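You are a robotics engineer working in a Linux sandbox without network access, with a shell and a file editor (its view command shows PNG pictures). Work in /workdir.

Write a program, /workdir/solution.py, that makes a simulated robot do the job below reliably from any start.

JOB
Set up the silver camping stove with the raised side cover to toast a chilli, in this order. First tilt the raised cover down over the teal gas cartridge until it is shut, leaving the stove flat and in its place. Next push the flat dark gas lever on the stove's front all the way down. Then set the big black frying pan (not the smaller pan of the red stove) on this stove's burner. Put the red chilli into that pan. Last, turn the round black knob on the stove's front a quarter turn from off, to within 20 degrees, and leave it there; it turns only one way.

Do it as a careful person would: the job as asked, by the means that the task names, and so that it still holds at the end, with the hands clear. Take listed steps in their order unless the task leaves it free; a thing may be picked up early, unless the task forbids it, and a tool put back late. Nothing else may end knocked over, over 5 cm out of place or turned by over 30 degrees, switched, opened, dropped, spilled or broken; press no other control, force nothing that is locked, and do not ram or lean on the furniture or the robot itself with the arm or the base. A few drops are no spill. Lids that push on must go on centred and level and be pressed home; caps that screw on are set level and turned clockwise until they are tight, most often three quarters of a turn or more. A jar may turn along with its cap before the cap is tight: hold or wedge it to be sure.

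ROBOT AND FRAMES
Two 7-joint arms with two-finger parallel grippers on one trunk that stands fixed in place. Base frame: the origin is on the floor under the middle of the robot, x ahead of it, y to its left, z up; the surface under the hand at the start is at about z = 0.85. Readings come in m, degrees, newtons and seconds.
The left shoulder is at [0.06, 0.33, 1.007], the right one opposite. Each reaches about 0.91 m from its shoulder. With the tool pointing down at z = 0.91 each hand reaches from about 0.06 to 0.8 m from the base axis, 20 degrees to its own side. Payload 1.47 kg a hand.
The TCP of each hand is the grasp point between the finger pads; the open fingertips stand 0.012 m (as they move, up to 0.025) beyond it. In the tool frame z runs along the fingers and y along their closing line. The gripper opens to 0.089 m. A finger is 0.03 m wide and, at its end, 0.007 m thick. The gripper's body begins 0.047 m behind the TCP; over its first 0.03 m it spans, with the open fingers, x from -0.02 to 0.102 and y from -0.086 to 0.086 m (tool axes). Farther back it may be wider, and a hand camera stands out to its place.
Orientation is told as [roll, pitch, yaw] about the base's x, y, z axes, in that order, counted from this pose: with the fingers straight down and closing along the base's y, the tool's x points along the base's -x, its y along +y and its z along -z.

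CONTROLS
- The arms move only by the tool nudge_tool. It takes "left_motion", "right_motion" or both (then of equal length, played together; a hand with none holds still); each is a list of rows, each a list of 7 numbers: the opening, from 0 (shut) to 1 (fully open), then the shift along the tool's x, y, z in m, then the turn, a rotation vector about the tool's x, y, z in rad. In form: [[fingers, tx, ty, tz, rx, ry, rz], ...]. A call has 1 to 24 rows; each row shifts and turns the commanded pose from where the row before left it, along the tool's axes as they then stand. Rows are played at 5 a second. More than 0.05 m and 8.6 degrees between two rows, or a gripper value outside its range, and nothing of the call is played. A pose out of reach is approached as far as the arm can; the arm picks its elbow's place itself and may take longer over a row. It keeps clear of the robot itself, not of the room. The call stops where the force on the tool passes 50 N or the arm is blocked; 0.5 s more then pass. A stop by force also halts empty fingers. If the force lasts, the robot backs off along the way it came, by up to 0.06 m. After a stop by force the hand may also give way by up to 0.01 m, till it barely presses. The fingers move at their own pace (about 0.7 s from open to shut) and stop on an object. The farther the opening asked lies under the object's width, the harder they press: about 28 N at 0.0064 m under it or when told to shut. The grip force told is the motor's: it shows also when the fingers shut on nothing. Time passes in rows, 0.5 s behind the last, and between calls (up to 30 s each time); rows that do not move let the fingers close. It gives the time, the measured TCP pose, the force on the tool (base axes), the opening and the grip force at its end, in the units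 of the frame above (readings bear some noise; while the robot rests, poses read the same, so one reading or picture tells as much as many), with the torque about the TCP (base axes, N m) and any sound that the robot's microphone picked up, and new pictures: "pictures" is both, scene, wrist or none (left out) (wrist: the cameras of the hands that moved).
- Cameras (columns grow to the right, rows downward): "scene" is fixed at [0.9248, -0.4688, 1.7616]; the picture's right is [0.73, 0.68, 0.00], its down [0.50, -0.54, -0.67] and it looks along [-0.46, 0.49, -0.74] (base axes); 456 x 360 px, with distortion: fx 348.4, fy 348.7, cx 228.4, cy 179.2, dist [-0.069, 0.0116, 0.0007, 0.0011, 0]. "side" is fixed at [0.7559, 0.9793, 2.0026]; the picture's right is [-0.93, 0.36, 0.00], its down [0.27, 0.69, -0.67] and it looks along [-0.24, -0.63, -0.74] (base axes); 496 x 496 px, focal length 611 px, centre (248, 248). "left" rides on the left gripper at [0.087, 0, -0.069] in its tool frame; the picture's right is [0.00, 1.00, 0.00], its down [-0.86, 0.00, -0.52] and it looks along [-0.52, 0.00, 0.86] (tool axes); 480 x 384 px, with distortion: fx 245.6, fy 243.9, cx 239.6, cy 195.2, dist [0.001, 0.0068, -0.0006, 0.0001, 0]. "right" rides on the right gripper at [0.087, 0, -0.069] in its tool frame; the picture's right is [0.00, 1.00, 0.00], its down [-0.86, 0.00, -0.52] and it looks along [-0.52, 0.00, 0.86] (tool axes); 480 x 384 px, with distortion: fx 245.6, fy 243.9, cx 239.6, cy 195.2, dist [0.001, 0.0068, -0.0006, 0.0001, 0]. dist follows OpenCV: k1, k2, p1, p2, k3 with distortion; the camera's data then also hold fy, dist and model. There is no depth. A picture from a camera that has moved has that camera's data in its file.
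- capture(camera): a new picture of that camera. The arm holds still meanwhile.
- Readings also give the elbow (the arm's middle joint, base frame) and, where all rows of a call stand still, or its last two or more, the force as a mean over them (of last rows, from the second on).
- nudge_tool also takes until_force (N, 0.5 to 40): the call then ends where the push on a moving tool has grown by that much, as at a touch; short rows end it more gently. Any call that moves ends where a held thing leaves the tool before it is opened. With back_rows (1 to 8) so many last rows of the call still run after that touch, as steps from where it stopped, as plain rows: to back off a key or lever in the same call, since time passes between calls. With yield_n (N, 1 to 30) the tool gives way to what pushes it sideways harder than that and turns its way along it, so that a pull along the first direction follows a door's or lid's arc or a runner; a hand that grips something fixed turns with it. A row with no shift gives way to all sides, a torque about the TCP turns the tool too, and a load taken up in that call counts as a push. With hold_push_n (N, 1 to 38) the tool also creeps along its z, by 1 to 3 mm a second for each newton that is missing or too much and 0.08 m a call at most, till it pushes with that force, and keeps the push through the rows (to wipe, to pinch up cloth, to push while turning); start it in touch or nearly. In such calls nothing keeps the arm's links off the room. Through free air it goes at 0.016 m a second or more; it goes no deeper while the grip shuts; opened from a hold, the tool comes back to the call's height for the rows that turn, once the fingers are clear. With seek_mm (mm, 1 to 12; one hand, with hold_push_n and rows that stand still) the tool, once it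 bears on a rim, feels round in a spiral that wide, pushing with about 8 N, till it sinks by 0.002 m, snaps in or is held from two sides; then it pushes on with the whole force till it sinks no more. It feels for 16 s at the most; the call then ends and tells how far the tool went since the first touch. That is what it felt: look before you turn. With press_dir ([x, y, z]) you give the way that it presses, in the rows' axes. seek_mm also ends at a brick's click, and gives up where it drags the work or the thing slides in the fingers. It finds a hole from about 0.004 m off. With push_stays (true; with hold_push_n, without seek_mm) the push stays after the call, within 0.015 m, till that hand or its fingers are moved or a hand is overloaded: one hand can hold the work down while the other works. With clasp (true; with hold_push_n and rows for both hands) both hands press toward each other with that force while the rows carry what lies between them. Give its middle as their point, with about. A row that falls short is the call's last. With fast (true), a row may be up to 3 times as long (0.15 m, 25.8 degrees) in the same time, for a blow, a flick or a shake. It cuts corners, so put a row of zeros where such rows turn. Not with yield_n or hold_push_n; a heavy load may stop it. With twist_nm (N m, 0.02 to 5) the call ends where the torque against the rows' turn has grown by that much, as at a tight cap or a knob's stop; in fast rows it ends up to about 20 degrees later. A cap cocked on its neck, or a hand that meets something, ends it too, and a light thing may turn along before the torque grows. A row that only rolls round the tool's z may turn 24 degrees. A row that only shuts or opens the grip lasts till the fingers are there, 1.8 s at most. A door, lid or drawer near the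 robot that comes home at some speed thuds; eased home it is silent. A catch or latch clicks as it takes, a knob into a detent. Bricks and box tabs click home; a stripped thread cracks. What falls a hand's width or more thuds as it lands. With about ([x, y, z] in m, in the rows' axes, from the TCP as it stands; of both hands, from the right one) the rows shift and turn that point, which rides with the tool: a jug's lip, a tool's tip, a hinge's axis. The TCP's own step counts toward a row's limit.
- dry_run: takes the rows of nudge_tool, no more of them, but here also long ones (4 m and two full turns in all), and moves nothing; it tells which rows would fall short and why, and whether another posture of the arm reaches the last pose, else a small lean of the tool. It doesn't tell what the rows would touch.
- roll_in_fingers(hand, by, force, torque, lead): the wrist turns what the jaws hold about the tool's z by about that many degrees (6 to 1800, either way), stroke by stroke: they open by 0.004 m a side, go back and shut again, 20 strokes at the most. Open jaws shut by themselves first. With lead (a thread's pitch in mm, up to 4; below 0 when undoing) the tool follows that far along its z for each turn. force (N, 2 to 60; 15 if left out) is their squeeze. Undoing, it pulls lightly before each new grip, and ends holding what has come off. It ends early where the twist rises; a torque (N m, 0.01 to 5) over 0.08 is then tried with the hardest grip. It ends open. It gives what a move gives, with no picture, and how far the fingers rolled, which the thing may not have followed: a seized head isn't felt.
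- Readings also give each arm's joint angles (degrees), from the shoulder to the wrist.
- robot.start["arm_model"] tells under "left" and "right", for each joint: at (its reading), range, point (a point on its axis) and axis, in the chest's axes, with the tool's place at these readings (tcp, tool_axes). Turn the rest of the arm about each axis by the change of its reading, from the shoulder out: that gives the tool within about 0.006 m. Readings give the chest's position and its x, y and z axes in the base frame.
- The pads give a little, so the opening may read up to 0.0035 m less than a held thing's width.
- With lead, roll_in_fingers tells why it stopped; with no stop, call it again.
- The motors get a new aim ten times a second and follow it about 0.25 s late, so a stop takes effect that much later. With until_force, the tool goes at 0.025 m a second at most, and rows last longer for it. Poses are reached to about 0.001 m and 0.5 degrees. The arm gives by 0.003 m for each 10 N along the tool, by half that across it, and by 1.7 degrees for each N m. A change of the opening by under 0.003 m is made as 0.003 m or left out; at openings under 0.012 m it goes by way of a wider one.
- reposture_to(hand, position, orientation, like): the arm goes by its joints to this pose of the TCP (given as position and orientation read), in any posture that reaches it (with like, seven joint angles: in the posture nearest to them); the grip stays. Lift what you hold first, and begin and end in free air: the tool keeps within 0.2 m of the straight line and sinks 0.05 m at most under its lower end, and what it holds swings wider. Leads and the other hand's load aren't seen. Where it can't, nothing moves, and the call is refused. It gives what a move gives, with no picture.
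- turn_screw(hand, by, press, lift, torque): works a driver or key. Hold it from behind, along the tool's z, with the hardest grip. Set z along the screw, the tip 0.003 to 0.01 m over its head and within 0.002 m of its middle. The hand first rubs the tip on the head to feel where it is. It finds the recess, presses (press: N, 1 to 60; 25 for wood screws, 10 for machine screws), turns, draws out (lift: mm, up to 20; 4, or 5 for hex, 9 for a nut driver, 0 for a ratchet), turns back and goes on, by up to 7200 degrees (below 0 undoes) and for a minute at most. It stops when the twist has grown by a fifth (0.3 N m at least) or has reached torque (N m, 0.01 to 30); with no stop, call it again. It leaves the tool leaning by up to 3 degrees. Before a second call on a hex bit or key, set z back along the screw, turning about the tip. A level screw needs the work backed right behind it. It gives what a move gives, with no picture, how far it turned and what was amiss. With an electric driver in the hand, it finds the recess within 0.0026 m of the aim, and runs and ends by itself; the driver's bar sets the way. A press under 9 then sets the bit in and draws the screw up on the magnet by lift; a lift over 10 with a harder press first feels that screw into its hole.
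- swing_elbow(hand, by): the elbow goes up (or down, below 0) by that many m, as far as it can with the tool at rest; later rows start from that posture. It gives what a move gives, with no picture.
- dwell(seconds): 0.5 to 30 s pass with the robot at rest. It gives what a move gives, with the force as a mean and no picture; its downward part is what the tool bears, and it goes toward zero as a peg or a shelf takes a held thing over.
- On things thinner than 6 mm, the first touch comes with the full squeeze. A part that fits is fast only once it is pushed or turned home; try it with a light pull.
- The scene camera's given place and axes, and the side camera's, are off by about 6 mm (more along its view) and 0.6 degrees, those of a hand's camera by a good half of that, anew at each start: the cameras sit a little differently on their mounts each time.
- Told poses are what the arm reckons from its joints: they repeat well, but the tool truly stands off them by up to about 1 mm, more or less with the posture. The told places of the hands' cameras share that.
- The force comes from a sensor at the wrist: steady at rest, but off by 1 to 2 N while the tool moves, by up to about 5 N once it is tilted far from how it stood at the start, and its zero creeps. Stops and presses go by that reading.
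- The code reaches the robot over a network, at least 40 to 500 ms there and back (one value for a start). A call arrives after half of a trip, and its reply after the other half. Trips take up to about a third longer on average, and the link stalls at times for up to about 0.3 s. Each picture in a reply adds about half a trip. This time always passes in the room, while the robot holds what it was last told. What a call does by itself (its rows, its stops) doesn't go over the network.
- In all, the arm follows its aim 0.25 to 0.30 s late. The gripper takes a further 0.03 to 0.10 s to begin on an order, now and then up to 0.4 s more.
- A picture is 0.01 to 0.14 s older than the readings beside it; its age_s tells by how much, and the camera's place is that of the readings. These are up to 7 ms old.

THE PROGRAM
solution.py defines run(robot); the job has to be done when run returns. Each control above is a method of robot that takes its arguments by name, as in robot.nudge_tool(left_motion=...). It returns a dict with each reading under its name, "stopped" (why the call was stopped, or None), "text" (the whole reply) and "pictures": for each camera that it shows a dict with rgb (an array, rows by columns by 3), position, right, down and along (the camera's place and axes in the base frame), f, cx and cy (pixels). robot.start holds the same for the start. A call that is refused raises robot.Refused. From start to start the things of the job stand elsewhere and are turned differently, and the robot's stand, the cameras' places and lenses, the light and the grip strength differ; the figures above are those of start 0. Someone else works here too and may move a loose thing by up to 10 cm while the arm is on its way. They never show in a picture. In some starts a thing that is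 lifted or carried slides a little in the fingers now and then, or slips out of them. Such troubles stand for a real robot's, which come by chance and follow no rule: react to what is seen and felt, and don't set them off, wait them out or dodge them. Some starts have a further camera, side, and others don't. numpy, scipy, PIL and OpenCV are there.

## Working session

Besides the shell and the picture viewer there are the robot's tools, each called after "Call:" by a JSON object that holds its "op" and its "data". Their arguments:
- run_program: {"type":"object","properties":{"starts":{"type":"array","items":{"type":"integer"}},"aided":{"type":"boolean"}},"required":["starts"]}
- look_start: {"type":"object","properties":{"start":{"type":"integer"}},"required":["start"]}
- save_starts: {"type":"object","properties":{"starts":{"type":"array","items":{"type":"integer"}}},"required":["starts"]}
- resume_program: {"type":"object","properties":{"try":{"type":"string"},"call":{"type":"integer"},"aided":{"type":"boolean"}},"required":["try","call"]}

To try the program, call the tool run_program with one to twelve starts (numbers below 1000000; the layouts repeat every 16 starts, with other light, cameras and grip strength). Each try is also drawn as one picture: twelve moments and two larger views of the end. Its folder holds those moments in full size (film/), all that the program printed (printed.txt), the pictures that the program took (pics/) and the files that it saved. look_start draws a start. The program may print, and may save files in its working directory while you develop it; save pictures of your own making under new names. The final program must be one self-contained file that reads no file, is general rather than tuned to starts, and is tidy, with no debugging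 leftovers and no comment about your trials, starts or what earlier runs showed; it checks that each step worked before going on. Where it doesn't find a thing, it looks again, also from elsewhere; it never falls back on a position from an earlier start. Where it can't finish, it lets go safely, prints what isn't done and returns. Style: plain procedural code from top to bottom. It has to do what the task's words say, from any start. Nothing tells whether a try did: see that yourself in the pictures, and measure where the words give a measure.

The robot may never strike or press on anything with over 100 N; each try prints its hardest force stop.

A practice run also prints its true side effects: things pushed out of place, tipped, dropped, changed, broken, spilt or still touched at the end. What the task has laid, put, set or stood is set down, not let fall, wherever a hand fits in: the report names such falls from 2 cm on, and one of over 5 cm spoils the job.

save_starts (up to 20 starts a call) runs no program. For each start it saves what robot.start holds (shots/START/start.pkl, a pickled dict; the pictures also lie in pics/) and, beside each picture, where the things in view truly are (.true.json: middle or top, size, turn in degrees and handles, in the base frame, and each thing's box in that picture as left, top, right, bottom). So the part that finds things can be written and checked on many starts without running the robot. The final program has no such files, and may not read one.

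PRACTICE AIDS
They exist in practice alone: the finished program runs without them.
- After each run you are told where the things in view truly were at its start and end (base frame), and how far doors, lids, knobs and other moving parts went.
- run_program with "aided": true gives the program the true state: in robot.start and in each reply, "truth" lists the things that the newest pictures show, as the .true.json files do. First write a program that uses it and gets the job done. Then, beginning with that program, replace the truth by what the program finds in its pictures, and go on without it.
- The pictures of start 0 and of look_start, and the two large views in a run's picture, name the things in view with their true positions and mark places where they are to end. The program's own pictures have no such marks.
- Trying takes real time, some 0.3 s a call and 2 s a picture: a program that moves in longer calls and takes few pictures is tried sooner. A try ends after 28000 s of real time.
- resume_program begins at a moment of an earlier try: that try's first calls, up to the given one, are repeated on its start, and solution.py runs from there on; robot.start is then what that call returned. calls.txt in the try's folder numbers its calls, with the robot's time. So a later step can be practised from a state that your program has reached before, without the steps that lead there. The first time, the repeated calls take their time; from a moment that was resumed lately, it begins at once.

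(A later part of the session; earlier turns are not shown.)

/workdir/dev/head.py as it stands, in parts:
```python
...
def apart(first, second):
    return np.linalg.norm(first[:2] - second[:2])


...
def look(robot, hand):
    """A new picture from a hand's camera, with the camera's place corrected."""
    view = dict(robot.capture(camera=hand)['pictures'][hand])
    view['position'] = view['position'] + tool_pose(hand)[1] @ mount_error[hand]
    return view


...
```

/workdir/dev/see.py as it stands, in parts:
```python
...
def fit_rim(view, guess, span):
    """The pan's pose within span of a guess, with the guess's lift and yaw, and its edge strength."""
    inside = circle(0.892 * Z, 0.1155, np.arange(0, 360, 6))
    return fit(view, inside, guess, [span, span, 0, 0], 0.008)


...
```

```bash
cd /workdir && cat dev/see.py
```

```text
# ---------------------------------------------------------------- seeing

def project(view, points):
    local = (points - view['position']) @ np.array([view['right'], view['down'], view['along']]).T
    depth = np.maximum(local[..., 2], 1e-3)
    x, y = np.clip(local[..., 0] / depth, -2, 2), np.clip(local[..., 1] / depth, -2, 2)
    k1, k2, p1, p2, k3 = view.get('dist', np.zeros(5))
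    r2 = x * x + y * y
    radial = 1 + r2 * (k1 + r2 * (k2 + r2 * k3))
    u = x * radial + 2 * p1 * x * y + p2 * (r2 + 2 * x * x)
    v = y * radial + 2 * p2 * x * y + p1 * (r2 + 2 * y * y)
    return np.stack([view['f'] * u + view['cx'], view.get('fy', view['f']) * v + view['cy']], -1)


def sample(image, pixels):
    """The image's values at these pixels; NaN outside it."""
    return cv2.remap(image.astype(np.float32), pixels.astype(np.float32), None, cv2.INTER_LINEAR,
                     borderValue=(np.nan,) * 4)


def plan(view, middle, half, cell):
    """The picture laid onto a level square around a point: the places of its cells and their colours."""
    ticks = np.arange(-half, half, cell)
    x, y = np.meshgrid(ticks, ticks, indexing='ij')
    places = middle + np.stack([x, y, 0 * x], -1)
    return places, np.nan_to_num(sample(view['rgb'], project(view, places)))


def edge(start, end, bright, count):
    """Points along a straight edge, each with the way toward the edge's brighter side."""
    return np.hstack([np.linspace(start, end, count), np.tile(bright, (count, 1))])


def circle(middle, radius, angles):
    """Points along the edge of a dark, level disc."""
    outward = turned(np.asarray(angles, float), X)
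    return np.hstack([middle + radius * outward, outward])


def edge_strength(view, outline, poses, width):
    """For each pose, how clearly the picture shows the outline there, from -1 to 1."""
    points = poses[:, None, :3] + turned(poses[:, 3:], outline[:, :3])
    pixels = project(view, points)
    across = project(view, points + 1e-3 * turned(poses[:, 3:], outline[:, 3:])) - pixels
    across *= width / (np.linalg.norm(across, axis=-1, keepdims=True) + 1e-9)
    gray = cv2.GaussianBlur(view['rgb'].astype(np.float32).mean(2), (0, 0), width / 2)
    light, dark = sample(gray, pixels + across), sample(gray, pixels - across)
    return np.nan_to_num(np.tanh(3 * (light - dark) / (light + dark + 20))).mean(1)


def fit(view, outline, guess, spans, step):
    """The pose within spans of the guess at which an outline matches best, and its edge strength."""
    pose, spans = np.array(guess, float), np.array(spans, float)
    distance = np.linalg.norm(on(pose, outline[:, :3].mean(0)) - view['position'])
    while True:
        steps = step * np.array([1, 1, 1, 400])
        ticks = [size * np.arange(-round(span / size), round(span / size) + 1) for span, size in zip(spans, steps)]
        poses = pose + np.array(list(itertools.product(*ticks)))
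        width = max(1.3, 0.9 * step * view['f'] / distance)
        strengths = np.concatenate([edge_strength(view, outline, poses[first:first + 2000], width)
                                    for first in range(0, len(poses), 2000)])
        pose = poses[strengths.argmax()]
        if step < 0.0004:
            return pose, strengths.max()
        spans, step = 1.5 * steps * (spans > 0), step / 2


def finger_outline():
    """The open fingers' outline in the tool frame, as the hand's camera sees it."""
    edges = []
    for side in (-1, 1):
        inner, outer = side * FULL_GAP / 2, side * 0.052
        edges += [edge([0.016, side * 0.0472, 0.0111], [0.016, side * 0.051, 0.0111], Z, 10),
                  edge([0.016, outer, 0.009], [0.016, outer + side * 0.0005, -0.007], side * Y, 10),
                  edge([0.012, inner, 0.0105], [-0.008, inner, 0.0105], -side * Y, 10),
                  edge([-0.0125, inner, 0.0055], [-0.0125, inner, -0.0095], -side * Y, 10)]
    return np.vstack(edges)


def mount_offset(views, poses):
    """How far a hand's camera sits from its told place, in tool axes, judged by its own fingers.

    The brightest value of several pictures keeps the fingers dark and clears what lies behind them.
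    """
    view = dict(views[0], rgb=np.max([each['rgb'] for each in views], axis=0))
    view['position'] = np.mean([axes.T @ (each['position'] - tcp) for each, (tcp, axes) in zip(views, poses)], 0)
    for name in ('right', 'down', 'along'):
        view[name] = np.mean([axes.T @ each[name] for each, (_, axes) in zip(views, poses)], 0)
    fingers, strength = fit(view, finger_outline(), [0, 0, 0, 0], [0.016, 0.014, 0.018, 0], 0.002)
    return -fingers[:3], strength


def colours(rgb):
    """Red, green and blue, balanced so that the steel counter is grey."""
    rgb = cv2.GaussianBlur(rgb.astype(np.float32), (0, 0), 0.8)
    low, high = rgb.min(2), rgb.max(2)
    steel = rgb[(low > 35) & (high < 235) & (high - low < 0.25 * high)]
    cast = np.median(steel / steel.mean(1, keepdims=True), 0) if len(steel) else np.ones(3)
    return np.moveaxis(rgb / cast, 2, 0)


def blobs(mask, places, least):
    """The places of each connected patch with at least so many cells, largest first."""
    count, labels, stats, _ = cv2.connectedComponentsWithStats(mask.astype(np.uint8))
    order = sorted(range(1, count), key=lambda label: -stats[label, cv2.CC_STAT_AREA])
    return [places[labels == label] for label in order if stats[label, cv2.CC_STAT_AREA] >= least]


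def teal_patches(view, middle, half):
    places, rgb = plan(view, np.array([*middle[:2], 0.925]), half, 0.003)
    red, green, blue = colours(rgb)
    teal = (green > 1.4 * red + 8) & (blue > 1.15 * red + 4) & (green > 0.95 * blue)
    return blobs(teal, places, 120)


def stove_outline(done):
    """The stove's edges that show once the steps in done are done."""
    lever = LEVER[2] - LEVER_TRAVEL * ('lever' in done)
    edges = [edge([-0.16, -0.063, lever], [-0.16, -0.043, lever], -X, 8),
             edge([-0.158, -0.0655, lever], [-0.143, -0.0655, lever], -Y, 7),
             edge([-0.158, -0.0405, lever], [-0.143, -0.0405, lever], Y, 7),
             edge([-0.1605, -0.122, 0.9], [-0.1605, -0.118, 0.9], -X, 3),
             edge([-0.158, -0.124, 0.9], [-0.148, -0.124, 0.9], -Y, 4),
             edge([-0.1355, -0.16, 0.907], [-0.1355, 0.0, 0.907], X, 20)]
    if 'cover' in done:
        edges += [edge([-0.103, -0.093, 0.951], [-0.073, -0.093, 0.951], -Y, 8),
                  edge([-0.103, -0.0865, 0.9425], [-0.073, -0.0865, 0.9425], Y, 8),
                  edge([-0.069, -0.092, 0.951], [-0.069, -0.089, 0.951], X, 3)]
    if 'pan' not in done:
        edges += [circle(np.array([0, 0.035, 0.918]), 0.0365, np.linspace(-120, 120, 25))]
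    return np.vstack(edges)


def spot_stove(view, middle):
    """The stove's rough pose from the teal cartridge and the burner cap beside it, or None."""
    cap = circle(np.array([0, 0, 0.918]), 0.0365, np.arange(0, 360, 12))
    for patch in teal_patches(view, middle, 0.45)[:2]:
        cartridge = patch.mean(0)
        burner, strength = fit(view, cap, [*cartridge[:2], 0, 0], [0.19, 0.19, 0, 0], 0.006)
        if strength > 0.45 and 0.11 < apart(burner, cartridge) < 0.2:
            yaw = heading(burner[:3] - cartridge) - 97
            guess = [*(burner[:3] - turned(yaw, BURNER))[:2], 0, yaw]
            return fit(view, stove_outline([]), guess, [0.016, 0.016, 0, 14], 0.004)[0]
    return None


def fit_stove(view, guess, done):
    """The stove's pose near a guess, else farther from it; None if it isn't seen."""
    for spans, step in (([0.012, 0.012, 0, 6], 0.003), ([0.12, 0.12, 0, 24], 0.004)):
        stove, strength = fit(view, stove_outline(done), guess, spans, step)
        if strength > 0.45:
            return stove
    return None


def fit_rim(view, guess, span):
    """The pan's pose within span of a guess, with the guess's lift and yaw, and its edge strength."""
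    inside = circle(0.892 * Z, 0.1155, np.arange(0, 360, 6))
    return fit(view, inside, guess, [span, span, 0, 0], 0.008)


def handle_yaw(view, pan):
    """The pan's yaw, from the dark bar of its handle; None if that isn't seen."""
    yaws = np.arange(-180.0, 180.0)
    bar = np.linspace([-0.155, 0, 0.886], [-0.235, 0, 0.894], 12)
    value = cv2.GaussianBlur(view['rgb'].max(2), (0, 0), 0.8)
    lines = [sample(value, project(view, pan[:3] + turned(yaws[:, None], bar + offset * Y)))
             for offset in (-0.017, 0.017, -0.0065, 0.0065)]
    beside, dark = np.min(lines[:2], 0), np.max(lines[2:], 0)
    strengths = np.nan_to_num((beside - dark) / (beside + dark + 20)).mean(1)
    return yaws[strengths.argmax()] if strengths.max() > 0.05 else None


def find_chilli(view, middle, half, needs_cap=True):
    """The chilli within half of a point on a surface, or None.

    Its pose is that of the thick part behind the cap, with the yaw toward the stem. The green cap
    at the end of the red body tells it from other red things.
    """
    cell = 0.0015
    places, rgb = plan(view, np.array([*middle[:2], COUNTER + middle[2] + 0.009]), half + 0.05, cell)
    red, green, blue = colours(rgb)
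    redness = (red > 1.5 * np.maximum(green, blue) + 6).astype(np.float32)
    greenness = np.clip(np.minimum(green - red, green - blue) / (green + 20) - 0.015, 0, 0.1)
    ticks = np.arange(-30, 31) * cell
    patch = np.stack([*np.meshgrid(ticks, ticks, indexing='ij'), np.zeros((61, 61))], -1)
    near = np.abs(places - middle[:3])[..., :2].max(2) < half
    best = (0, None, None)
    for yaw in range(0, 360, 10):
        along, across, _ = np.moveaxis(turned(-yaw, patch), -1, 0)
        body = (along > -0.045) & (along < 0) & (abs(across) < 0.005)
        cap = (along > 0) & (along < 0.025) & (abs(across) < 0.008)
        shape = cv2.filter2D(redness, -1, body / body.sum() - cap / cap.sum())
        capped = cv2.filter2D(greenness, -1, cap / cap.sum())
        score = (shape + np.minimum(40 * capped, 0.2)) * near * (shape > 0.55) * ((capped > 0.003) | (not needs_cap))
        index = np.unravel_index(score.argmax(), score.shape)
        if score[index] > best[0]:
            best = (score[index], places[index], yaw)
    _, neck, yaw = best
    if neck is None:
        return None
    body = turned(-yaw, places[redness > 0] - neck)
    body = body[(body[:, 0] > -0.04) & (body[:, 0] < -0.003) & (abs(body[:, 1]) < 0.014)]
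    slope, aside = np.polyfit(body[:, 0] + 0.013, body[:, 1], 1)
    return np.array([*(neck + turned(yaw, [-0.013, aside, 0]))[:2], middle[2], yaw + np.degrees(np.arctan(slope))])


def knob_angle(view, stove):
    """How far the knob's white pointer stands from OFF, in degrees; None if it isn't seen."""
    tries = np.array(list(itertools.product(np.arange(-10, 146, 2), np.arange(-3, 3.1, 0.5), np.arange(-4, 4.1, 0.5))))
    angle, centre = np.radians(tries[:, :1, None]), KNOB + 1e-3 * (tries[:, 1:2, None] * Y + tries[:, 2:, None] * Z)
    outward, across = np.sin(angle) * Y + np.cos(angle) * Z, np.cos(angle) * Y - np.sin(angle) * Z
    pointer = centre + np.linspace(0.005, 0.013, 7)[:, None] * outward
    gray = view['rgb'].mean(2)
    lines = [sample(gray, project(view, on(stove, pointer + offset * across)))
             for offset in (-0.0007, 0.0007, -0.0022, 0.0022)]
    tail = sample(gray, project(view, on(stove, 2 * centre - pointer)))
    line, around = np.mean(lines[:2], 0), np.mean(lines[2:] + [tail], 0)
    strengths = np.nan_to_num((line - around) / (line + around + 40)).mean(1)
    return float(tries[strengths.argmax(), 0]) if strengths.max() > 0.15 else None
```

```bash
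cd /workdir && cat dev/steps.py && cat dev/tail.py && cat tools/ld.py tools/sh.py
```

```text
# ---------------------------------------------------------------- finding

def calibrate(robot, hand, places):
    """Measures where the hand's camera truly sits, from pictures of its own fingers."""
    views, poses = [], []
    for *camera, yaw in places:
        views.append(look_from(robot, hand, np.array(camera), yaw))
        poses.append(tool_pose(hand))
        if len(views) > 1:
            offset, strength = mount_offset(views, poses)
            if strength > 0.65:
                mount_error[hand] = offset
                break
    go_home(robot, hand)


def search_stove(robot):
    for *camera, yaw in STOVE_VIEWS:
        view = look_from(robot, 'right', np.array(camera), yaw)
        stove = spot_stove(view, camera + turned(yaw, 0.25 * X))
        if stove is not None:
            return stove
    return None


def check_stove(robot, stove, done):
    """Looks down on the stove's front and brings its pose up to date; gives the picture, or None."""
    camera = close = [-0.165, -0.055, 1.145]
    for _ in range(5):
        view = look_from(robot, 'right', on(stove, camera), stove[3], 4)
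        seen = fit_stove(view, stove, done)
        if seen is None:
            camera = [-0.25, -0.055, 1.25] if camera == close else close
            continue
        settled = camera == close and apart(seen, stove) < 0.015
        stove[:], camera = seen, close
        if settled:
            return view
    return None


def search_pan(robot):
    """The pose of the big pan on the counter, measured from above its near rim; None if it isn't found."""
    for *camera, yaw in PAN_VIEWS:
        view = look_from(robot, 'left', np.array(camera), yaw, 5)
        pan, strength = fit_rim(view, [*(camera + turned(yaw, 0.2 * X))[:2], 0, 0], 0.28)
        if strength < 0.5:
            continue
        yaws = [handle_yaw(view, pan)]
        yaw = max(-10, heading(pan[:3] - SHOULDER['left']) + 15)
        view = look_from(robot, 'left', pan[:3] + turned(yaw, [-0.125, 0, PAN_RIM + 0.33]), yaw, 8)
        pan, strength = fit_rim(view, pan, 0.12)
        yaws = [each for each in yaws + [handle_yaw(view, pan)] if each is not None]
        if strength > 0.6 and yaws and np.cos(np.radians(yaws[0] - yaws[-1])) > 0.98:
            return np.array([*pan[:3], yaws[-1]])
    return None


def look_at_burner(robot, stove, done):
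    """A picture from above the burner's front, taken while the left hand is out of the way."""
    go_home(robot, 'left')
    check_stove(robot, stove, done)
    view = look_from(robot, 'right', on(stove, [-0.165, BURNER[1], 1.22]), stove[3], 4)
    go_home(robot, 'right')
    return view


def search_chilli(robot):
    for *camera, yaw in CHILLI_VIEWS:
        view = look_from(robot, 'left', np.array(camera), yaw)
        chilli = find_chilli(view, (camera + turned(yaw, 0.2 * X)) * [1, 1, 0], 0.28)
        if chilli is not None:
            return chilli
    return None


# ---------------------------------------------------------------- cover and lever

def shut_cover(robot, stove, done):
    """Pushes the cover over with the shut fingertips, along its arc, and feels that it lies flat."""
    for _ in range(3):
        if check_stove(robot, stove, done) is None:
            return False
        axes = hand_axes(stove[3])
        arc = [tips_at(on(stove, HINGE + rot(X, angle) @ [0, 0.068, 0.029] - 0.007 * Y), axes)
               for angle in (100, 85, 70, 55, 40, 25, 12)]
        move(robot, 'right', [raised(arc[0], 0.07)], 0)
        move(robot, 'right', arc + [raised(arc[-1], -0.02)], 0, 0.02, until_force=6)
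        flat = abs(tool_pose('right')[0][2] - TIP - COVER_TOP) < 0.005
        draw_back(robot, 'right', 0.08, 0)
        view = check_stove(robot, stove, done)
        if flat and view is not None and not teal_patches(view, on(stove, -0.12 * Y), 0.1):
            return True
    return False


def push_lever(robot, stove, done):
    """Presses the lever until it meets its stop, and checks that this is at the end of its travel."""
    for _ in range(3):
        if check_stove(robot, stove, done) is None:
            return False
        bottom = tips_at(on(stove, LEVER - LEVER_TRAVEL * Z), hand_axes(stove[3]))
        move(robot, 'right', [raised(bottom, 0.13), raised(bottom, 0.085)], 0)
        move(robot, 'right', [raised(bottom, -0.01)], 0, 0.004, until_force=10)
        down = readings['stopped'] and abs(tool_pose('right')[0][2] - bottom[0][2]) < 0.003
        draw_back(robot, 'right', 0.12, 0)
        if down:
            go_home(robot, 'right')
            return True
    return False


# ---------------------------------------------------------------- pan and chilli

def holding():
    return readings['left_finger_gap'] > 0.0015 and readings['left_grip_force'] > 1.5


def carry(robot, way, way_back, opening, force, release):
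    """Carries the held thing along a way and sets it down by touch toward the way's last pose.

    If the way can't be followed, the thing is set down where it came from.
    """
    for poses in (way, way_back):
        if move(robot, 'left', poses[:-1], opening, 0.025) or (poses is way_back and holding()):
            move(robot, 'left', poses[-1:], opening, 0.003, until_force=force)
            break
        if not holding():
            break
    set_fingers(robot, 'left', release, release, release)
    draw_back(robot, 'left', 0.08, release)


def rim_grasp(pan):
    """The tool pose that pinches the pan's sloping wall just left of the handle, where it hangs level."""
    axes = rot(Z, pan[3] + 60) @ rot(X, -30) @ DOWN
    return tips_at(on(pan, turned(150, [0.1035, 0, 0.866])), axes)


def move_pan(robot, pan, goal):
    """One try at carrying the pan; it ends with the hand empty."""
    grasp = rim_grasp(pan)
    if not move(robot, 'left', [raised(drawn_back(grasp, 0.09), 0.08), drawn_back(grasp, 0.09)], 0.3):
        return
    for distance in (0.045, 0):
        arrived = move(robot, 'left', [drawn_back(grasp, distance)], 0.3, 0.01, until_force=8)
        if not arrived or fit_rim(look(robot, 'left'), pan, 0.008)[1] < 0.2:
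            draw_back(robot, 'left', 0.09 - distance, 0.3)
            return
    set_fingers(robot, 'left', 0, 0, 0)
    lifted = raised(grasp, 0.125 - pan[2])
    if holding():
        move(robot, 'left', [lifted], 0, 0.012)

    # Once it hangs, the pan's middle swings a few millimetres round the fingers.
    tcp, axes = rim_grasp(goal)
    place = (tcp - turned(goal[3] + 60, 0.006 * X), axes)
    way = [raised(place, 0.125 - goal[2]), raised(place, -0.008)]
    if holding():
        carry(robot, way, [lifted, raised(grasp, -0.008)], 0, 9, 0.25)
    else:
        set_fingers(robot, 'left', 0.3, 0.3)
        draw_back(robot, 'left', 0.08, 0.3)


def set_pan(robot, stove, done):
    """Sets the pan on the burner, and sets it again if it is not seen there, centred."""
    pan = None
    for _ in range(5):
        if pan is None:
            pan = search_pan(robot)
        if pan is None:
            return False
        move_pan(robot, pan, np.array([*on(stove, BURNER)[:2], ON_BURNER, stove[3]]))
        view = look_at_burner(robot, stove, done + ['pan'])
        burner = on(stove, BURNER)
        pan, strength = fit_rim(view, [*burner[:2], ON_BURNER, stove[3]], 0.1)
        if strength < 0.4:
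            pan = None
        elif apart(pan, burner) < 0.015:
            return True
        else:
            yaw = handle_yaw(view, pan)
            pan[3] = stove[3] if yaw is None else yaw
    return False


def clear_of_stove(pose, stove):
    """Whether the half-open gripper at this pose stays off the stove and the pan on it."""
    corners = np.array([[0.016, 0.028, TIP], [-0.016, 0.028, TIP], [0.02, 0.075, -0.047], [-0.02, 0.075, -0.047],
                        [0.02, 0.055, -0.02], [-0.02, 0.055, -0.02], [0.102, 0.05, -0.047], [0.102, 0, -0.047],
                        [-0.045, 0.04, -0.08], [-0.045, 0, -0.08]])
    points = pose[0] + np.vstack([corners, corners * [1, -1, 1]]) @ pose[1].T
    x, y, z = turned(-stove[3], points - stove[:3]).T
    body = (abs(x) < 0.142) & (abs(y) < 0.172) & (z < 0.917)
    pan = (np.hypot(x, y - BURNER[1]) < PAN_RADIUS + 0.008) & (z < PAN_RIM + ON_BURNER + 0.008)
    handle = (x > -0.31) & (x < 0) & (abs(y - BURNER[1]) < 0.04) & (z < 1.01)
    return not (body | pan | handle).any()


def chilli_grasp(robot, chilli, stove):
    """The most upright grasp across the chilli that is in reach and clear of the stove, or None.

    Gives the poses that lead to it, the grasp, and the hand's yaw from the arm's own heading.
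    """
    shoulder = SHOULDER['left']
    outward = heading(chilli[:3] - shoulder)
    above = shoulder + turned(outward, [min(0.55, apart(chilli, shoulder)), 0, 1.08])
    tcp, axes = tool_pose('left')
    wound = (heading(-axes[:, 0]) - heading(tcp - shoulder) + 45) % 360 - 45

    # The wrist turns from -10 to 350 degrees; the camera should rather not face the things at the back.
    twist = (chilli[3] - outward + 10) % 180 - 10
    twists = (twist, twist + 180) if twist < 125 else (twist + 180, twist)
    for lean, toward, twist in itertools.product(range(0, 37, 3), (outward, stove[3] - 90), twists):
        grasp = tips_at(on(chilli, COUNTER * Z), hand_axes(outward + twist, lean, toward))
        hover = drawn_back(grasp, 0.075)
        line = [*np.linspace(above, hover[0], 6), *np.linspace(hover[0], grasp[0], 4)]
        if not all(clear_of_stove((point, grasp[1]), stove) for point in line):
            continue
        way = [(above, hand_axes(outward + angle)) for angle in np.linspace(wound, twist, 4)[1:]] + [hover]
        farther = [(point + turned(outward, 0.012 * X), axes) for point, axes in (hover, grasp)]
        if in_reach(robot, 'left', way[:-1] + farther):
            return way, grasp, twist
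    return None


def grip_gently(robot):
    """Narrows the fingers step by step until they press with a few newtons; gives that opening, or None.

    Each step goes by way of a wider opening, as the gripper makes no small changes.
    """
    gap = 0.021
    while gap > 0.007:
        opening = gap / FULL_GAP
        set_fingers(robot, 'left', opening + 0.05, opening, opening)
        if readings['left_grip_force'] > 4.5:
            return opening
        gap -= 0.0014 if readings['left_grip_force'] < 1.5 else 0.0007
    return None


def way_into_pan(robot, chilli, grasp, twist, stove):
    """The poses that take the held chilli over the pan's rim and down to the middle of its floor."""
    shoulder = SHOULDER['left']
    floor = on(stove, BURNER) + (PAN_FLOOR - COUNTER) * Z
    outward = heading(floor - shoulder)
    swing = rot(Z, 20)
    held_lean = np.degrees(np.arccos(min(1.0, -grasp[1][2, 2])))
    for lean in np.arange(min(held_lean, 9), 20, 3):
        axes = hand_axes(outward + twist, lean, outward)
        to_stem = axes @ grasp[1].T @ turned(chilli[3], X)
        place = tips_at(floor + 0.02 * to_stem * [1, 1, 0], axes)
        over = raised(place, 0.06 + max(0, 0.085 * to_stem[2]))
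        beside = (shoulder + swing @ (over[0] - shoulder), swing @ axes)
        if in_reach(robot, 'left', [beside, (over[0] + turned(outward, 0.01 * X), axes)]):
            break
    return [beside, over, raised(place, 0.02), raised(place, -0.004)]


def move_chilli(robot, chilli, stove):
    """One try at carrying the chilli into the pan; tells whether it left the counter."""
    choice = chilli_grasp(robot, chilli, stove)
    if choice is None:
        return False
    way, grasp, twist = choice
    if not move(robot, 'left', way, 0.4):
        return False

    # Two closer looks correct the aim, or show that the chilli has gone.
    for distance in (0.035, 0.015):
        seen = find_chilli(look(robot, 'left'), chilli, 0.03, needs_cap=False)
        if seen is None or apart(seen, chilli) > 0.02 or np.cos(np.radians(seen[3] - chilli[3])) < 0.93:
            return False
        if distance > 0.02:
            chilli = seen
        else:
            across = turned(chilli[3], Y)
            chilli[:3] += across * (across @ (seen[:3] - chilli[:3]))
        grasp = tips_at(on(chilli, COUNTER * Z), grasp[1])
        if not move(robot, 'left', [drawn_back(grasp, distance)], 0.4, 0.01, until_force=5):
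            draw_back(robot, 'left', 0.06, 0.4)
            return False

    move(robot, 'left', [raised(grasp, -0.005)], 0.4, 0.002, until_force=4)
    grasp = raised(tool_pose('left'), 0.002)
    move(robot, 'left', [grasp], 0.4)
    opening = grip_gently(robot)
    if opening is None:
        set_fingers(robot, 'left', 0.4, 0.4)
        draw_back(robot, 'left', 0.08, 0.4)
        return False
    lifted = drawn_back(grasp, 0.04)
    way = way_into_pan(robot, chilli, grasp, twist, stove)
    move(robot, 'left', [lifted], opening, 0.01)
    if readings['stopped'] and not holding():
        draw_back(robot, 'left', 0.04, opening)
    else:
        carry(robot, way, [way[0], lifted, raised(grasp, -0.004)], opening, 3.5, 0.4)
    return True


def put_chilli(robot, stove, done):
    """Lays the chilli in the pan; finds it again if it is moved or slips out of the fingers."""
    for _ in range(7):
        chilli = search_chilli(robot)
        if chilli is not None and not move_chilli(robot, chilli, stove):
            go_home(robot, 'left')
            continue
        floor = np.array([*on(stove, BURNER)[:2], ON_BURNER + PAN_FLOOR - COUNTER])
        seen = find_chilli(look_at_burner(robot, stove, done), floor, PAN_RADIUS)
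        if seen is not None and apart(on(seen, -0.02 * X), floor) < 0.08:
            return True
        if chilli is None:
            return False
    return False


# ---------------------------------------------------------------- knob

def turn_knob(robot, stove, done):
    """Tips the knob's blade over with the shut fingertips, then presses it level: a quarter turn."""
    for pushes_left in (3, 2, 1, 0):
        if check_stove(robot, stove, done) is None:
            return False
        angle = knob_angle(look_from(robot, 'right', on(stove, KNOB + [-0.11, 0, 0.14]), stove[3]), stove)
        if angle is not None and angle >= 80:
            return angle <= 110
        if not pushes_left:
            return angle is not None and angle >= 72
        above, beside, tipped, level = (
            tips_at(on(stove, KNOB + [-0.002, y, z]), hand_axes(stove[3]))
            for y, z in ((-0.021, 0.05), (-0.021, 0.009), (0.003, 0.009), (0.003, 0.0)))
        move(robot, 'right', [above], 0, 0.01)
        if move(robot, 'right', [beside, tipped], 0, 0.004, until_force=8):
            move(robot, 'right', [level], 0, 0.001, until_force=7)
        draw_back(robot, 'right', 0.13, 0)
    return False


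# ---------------------------------------------------------------- the job

def run(robot):
    steps = [('cover', shut_cover, 'shut the cover'),
             ('lever', push_lever, 'push the gas lever down'),
             ('pan', set_pan, 'set the pan on the burner'),
             ('chilli', put_chilli, 'put the chilli into the pan'),
             ('knob', turn_knob, 'turn the knob a quarter turn')]
    readings.update(robot.start)
    go_home(robot, 'left')
    go_home(robot, 'right')
    calibrate(robot, 'left', PAN_VIEWS)
    calibrate(robot, 'right', STOVE_VIEWS)

    stove = search_stove(robot)
    done = []
    for name, step, _ in steps:
        if stove is None or not step(robot, stove, done):
            break
        done.append(name)

    go_home(robot, 'left')
    go_home(robot, 'right')
    left_over = [words for name, _, words in steps if name not in done]
    print('Not done: ' + '; '.join(left_over) + '.' if left_over else 'All five steps are done.')


# ---- development only
import pickle, sys
np.set_printoptions(precision=4, suppress=True)
TRUTH = {}; SHOTS = []; LOG = open('log.txt', 'w')
def caller(n=3):
    f = sys._getframe(2); names = []
    while f and len(names) < n and f.f_code.co_name != 'run':
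        names.append(f.f_code.co_name); f = f.f_back
    return '/'.join(names[::-1])
def look(robot, hand):
    r = robot.capture(camera=hand); t = r.get('truth') or []
    TRUTH.update({x['name']: x for x in (t.get('things', t) if isinstance(t, dict) else t)})
    raw = dict(r['pictures'][hand]); view = dict(raw)
    view['position'] = view['position'] + tool_pose(hand)[1] @ mount_error[hand]
    SHOTS.append(1); tag = caller(2).replace('/look_from', '')
    print('  shot', len(SHOTS), tag, file=LOG, flush=True)
    pickle.dump(dict(tag=tag, cam=hand, pic=raw, truth=dict(TRUTH), pose=tool_pose(hand), gap=readings[hand + '_finger_gap'], mount=mount_error[hand]), open('shot%02d.pkl' % len(SHOTS), 'wb'))
    return view
_play = play
def play(robot, hand, rows, **options):
    ok = _play(robot, hand, rows, **options); r = readings
    print(caller(3), r['t'], r[hand + '_position'], r[hand + '_orientation'], 'F', r[hand + '_force'], 'gap', r[hand + '_finger_gap'], r[hand + '_grip_force'], 'q7', r[hand + '_joint angles'][6], 'STOP ' + str(r['stopped'])[:70] if r['stopped'] else '', [l for l in r['text'].split('\n') if 'heard' in l] or '', file=LOG, flush=True)
    return ok
def logged(f):
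    def g(*a, **k):
        r = f(*a, **k); print('  =', f.__name__, r, file=LOG, flush=True); return r
    return g
for _n in ('mount_offset', 'spot_stove', 'fit_stove', 'fit_rim', 'handle_yaw', 'find_chilli', 'knob_angle', 'grip_gently'):
    globals()[_n] = logged(globals()[_n])
_fit = fit
def fit(view, outline, guess, spans, step):
    r = _fit(view, outline, guess, spans, step)
    if sys._getframe(1).f_code.co_name in ('fit_stove', 'spot_stove'): print('  strength', round(float(r[1]), 2), file=LOG, flush=True)
    return r
import pickle, glob, sys
exec(open('/workdir/dev/head.py').read()); exec(open('/workdir/dev/see.py').read())
np.set_printoptions(precision=4, suppress=True, linewidth=200)
def t_stove(s):
    t=s['truth']['silver stove']; return np.array([*t['centre'][:2],0,t['yaw']%360-180])
def t_pan(s):
    t=s['truth']['frying pan']; yaw=t['yaw']%360-180
    return np.array([*(np.array(t['centre'])+turned(yaw,[0.0855,0,0]))[:2],t['foot_top_z'][0]-0.85,yaw])
def t_chilli(s):
    t=s['truth']['chilli']; return np.array([*t['centre'][:2],t['centre'][2]-0.85,t['yaw']])
def load(run, verbose=False):
    S=[pickle.load(open(f,'rb')) for f in sorted(glob.glob(run+'/shot*.pkl'))]
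    if not any(np.any(s['mount']) for s in S):
        try: M=pickle.load(open(run+'/mount.pkl','rb'))
        except Exception:
            M={}
            for h in('left','right'):
                c=[s for s in S if s['cam']==h and s['tag'].startswith(('home','survey'))]
                M[h],st=mount_offset([s['pic'] for s in c],[s['pose'] for s in c]); print(run,h,M[h]*1000,st)
            pickle.dump(M,open(run+'/mount.pkl','wb'))
        for s in S: s['mount']=M[s['cam']]
    for i,s in enumerate(S):
        s['view']=dict(s['pic'],position=s['pic']['position']+s['pose'][1]@s['mount']); s['id']=run.split('/')[-1]+':%d'%(i+1)
    return S
def draw(view,pts,box=None,k=2,gam=0.6):
    x0,y0,w,h=box or (0,0,480,384)
    im=cv2.resize((255*(view['rgb'][y0:y0+h,x0:x0+w,::-1]/255)**gam).astype(np.uint8),None,fx=k,fy=k,interpolation=cv2.INTER_CUBIC)
    for u in (project(view,np.asarray(pts)) if len(pts) else []): cv2.circle(im,(int((u[0]-x0+.5)*k),int((u[1]-y0+.5)*k)),1,(0,255,0),-1)
    return im
def tile(ims,cols,out='/workdir/view/a.png'):
    ims=list(ims)
    while len(ims)%cols: ims.append(ims[0]*0)
    cv2.imwrite(out,np.vstack([np.hstack(ims[j:j+cols]) for j in range(0,len(ims),cols)]))
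import pickle, sys, glob, numpy as np, cv2
fs=sorted(glob.glob(sys.argv[1]+'/shot*.pkl')); cols=int(sys.argv[2]); k=float(sys.argv[3])
ids=list(map(int,sys.argv[4:])) or range(1,len(fs)+1); ims=[]
for i in ids:
    s=pickle.load(open(sys.argv[1]+'/shot%02d.pkl'%i,'rb'))
    im=cv2.resize(s['pic']['rgb'][:,:,::-1],None,fx=k,fy=k,interpolation=cv2.INTER_AREA if k<1 else cv2.INTER_CUBIC); cv2.putText(im,f"{i} {s['tag'][-34:]}",(5,18),0,0.55,(0,255,255),2); ims.append(im)
while len(ims)%cols: ims.append(ims[0]*0)
cv2.imwrite('/workdir/view/a.png',np.vstack([np.hstack(ims[j:j+cols]) for j in range(0,len(ims),cols)]))
```

```bash
cd /workdir && python3 - <<'E'
s=open('dev/steps.py').read()
s=s.replace("""        if not arrived or fit_rim(look(robot, 'left'), pan, 0.008)[1] < 0.2:
""","""        seen, strength = fit_rim(look(robot, 'left'), pan, 0.008)
        if not arrived or strength < 0.16 or apart(seen, pan) > 0.015:
""")
open('dev/steps.py','w').write(s)
E
cat dev/head.py dev/see.py dev/steps.py dev/tail.py > solution.py && python3 -c "import solution" && rm -f log.txt && ls runs
```

```text
002_start1
003_start1
004_start1
005_start1
006_start1
007_start1
008_start1
009_start3
010_start1
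012_start0
012_start9
013_start11
013_start14
013_start2
013_start3
013_start4
013_start5
013_start6
013_start7
```

Call:
{"op": "run_program", "data": {"starts": [0,3]}}

```text
start 0: the program ran to its end; ended at 192 s after 130 calls; force stops 0; side effects: none; picture: runs/014_start0/film.png
truly, at the start (base frame, m): silver stove cartridge cover middle [0.475, -0.303, 0.96], turned to 70.1 degrees (shut 0.0, open 110.0); silver stove gas lever middle [0.363, -0.151, 0.898], slid to 0.0 (shut 0.0, open 0.022); frying pan middle [0.535, 0.2, 0.884], turned 180.0 degrees; silver stove ring top [0.529, -0.102, 0.931], turned 166.0 degrees; chilli middle [0.737, 0.4, 0.86], turned -13.0 degrees; silver stove knob middle [0.349, -0.216, 0.885], turned to 0.0 degrees (shut 0.0, open 140.0); silver stove middle [0.52, -0.136, 0.894], turned 166.0 degrees; silver stove gas valve middle [0.391, -0.227, 0.895], slid to 0.0 (shut 0.0, open 0.011); gas cartridge middle [0.491, -0.252, 0.902], turned -24.0 degrees; silver stove cartridge clamp middle [0.592, -0.278, 0.908], slid to 0.0 (shut 0.0, open 0.012)
truly, at the end (base frame, m): silver stove cartridge cover middle [0.487, -0.253, 0.934], turned to -0.0 degrees (shut 0.0, open 110.0); silver stove gas lever middle [0.363, -0.151, 0.876], slid to 0.022 (shut 0.0, open 0.022); frying pan middle [0.444, -0.085, 0.965], turned 170.0 degrees; silver stove ring top [0.529, -0.102, 0.931], turned 166.0 degrees; chilli middle [0.532, -0.096, 0.942], turned -61.0 degrees; silver stove knob middle [0.349, -0.216, 0.885], turned to 89.7 degrees (shut 0.0, open 140.0); silver stove middle [0.52, -0.136, 0.894], turned 166.0 degrees; silver stove gas valve middle [0.402, -0.23, 0.895], slid to 0.011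 (shut 0.0, open 0.011); gas cartridge middle [0.491, -0.252, 0.902], turned 17.0 degrees; silver stove cartridge clamp middle [0.581, -0.275, 0.908], slid to 0.0122 (shut 0.0, open 0.012); wooden spoon middle [0.48, 0.45, 0.858], turned -85.0 degrees
truly, parts that move: silver stove cartridge cover turns from 0 (shut) to 110 (open) degrees: 70.1 at the start, -0 to 70.1 on the way, -0 at the end; silver stove gas lever slides from 0 (shut) to 22 (open) mm: 0 at the start, 0 to 22 on the way, 22 at the end; silver stove knob turns from 0 (shut) to 140 (open) degrees: 0 at the start, 0 to 89.7 on the way, 89.7 at the end; silver stove gas valve slides from 0 (shut) to 11 (open) mm: 0 at the start, 0 to 11 on the way, 11 at the end; silver stove cartridge clamp slides from 0 (shut) to 12 (open) mm: 0 at the start, 0 to 12.2 on the way, 12.2 at the end
All five steps are done.

start 3: the program ran to its end; ended at 182 s after 139 calls; force stops 0; side effects: none; picture: runs/014_start3/film.png
truly, at the start (base frame, m): silver stove cartridge cover middle [0.512, -0.316, 0.96], turned to 70.0 degrees (shut 0.0, open 110.0); silver stove gas lever middle [0.367, -0.196, 0.898], slid to 0.0 (shut 0.0, open 0.022); frying pan middle [0.435, 0.2, 0.884], turned 180.0 degrees; silver stove ring top [0.515, -0.108, 0.931], turned 180.0 degrees; chilli middle [0.587, 0.462, 0.86], turned -140.0 degrees; silver stove knob middle [0.37, -0.263, 0.885], turned to 0.0 degrees (shut 0.0, open 140.0); silver stove middle [0.515, -0.143, 0.894], turned 180.0 degrees; chopping block middle [0.538, -0.755, 0.87], turned 180.0 degrees; lemongrass stalk middle [0.529, -0.564, 0.857], turned 172.0 degrees; lemongrass stalk middle [0.52, -0.529, 0.858], turned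 167.0 degrees
truly, at the end (base frame, m): silver stove cartridge cover middle [0.512, -0.264, 0.934], turned to -0.0 degrees (shut 0.0, open 110.0); silver stove gas lever middle [0.367, -0.196, 0.876], slid to 0.022 (shut 0.0, open 0.022); frying pan middle [0.425, -0.114, 0.965], turned -176.0 degrees; silver stove ring top [0.515, -0.108, 0.931], turned 180.0 degrees; chilli middle [0.512, -0.103, 0.942], turned 171.0 degrees; silver stove knob middle [0.37, -0.263, 0.885], turned to 87.1 degrees (shut 0.0, open 140.0); silver stove middle [0.515, -0.143, 0.894], turned 180.0 degrees; silver stove gas valve middle [0.424, -0.263, 0.895], slid to 0.011 (shut 0.0, open 0.011); gas cartridge middle [0.516, -0.263, 0.902], turned 48.0 degrees; silver stove cartridge clamp middle [0.608, -0.263, 0.908], slid to 0.0122 (shut 0.0, open 0.012); wooden spoon middle [0.38, 0.45, 0.858], turned -85.0 degrees; tongs middle [0.484, 0.493, 0.865], turned -95.0 degrees; lemongrass stalk middle [0.52, -0.529, 0.858], turned 167.0 degrees
truly, parts that move: silver stove cartridge cover turns from 0 (shut) to 110 (open) degrees: 70 at the start, -0 to 70 on the way, -0 at the end; silver stove gas lever slides from 0 (shut) to 22 (open) mm: 0 at the start, 0 to 22 on the way, 22 at the end; silver stove knob turns from 0 (shut) to 140 (open) degrees: 0 at the start, 0 to 87.1 on the way, 87.1 at the end; silver stove gas valve slides from 0 (shut) to 11 (open) mm: 0 at the start, 0 to 11 on the way, 11 at the end; silver stove cartridge clamp slides from 0 (shut) to 12 (open) mm: 0 at the start, 0 to 12.2 on the way, 12.2 at the end
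All five steps are done.
```

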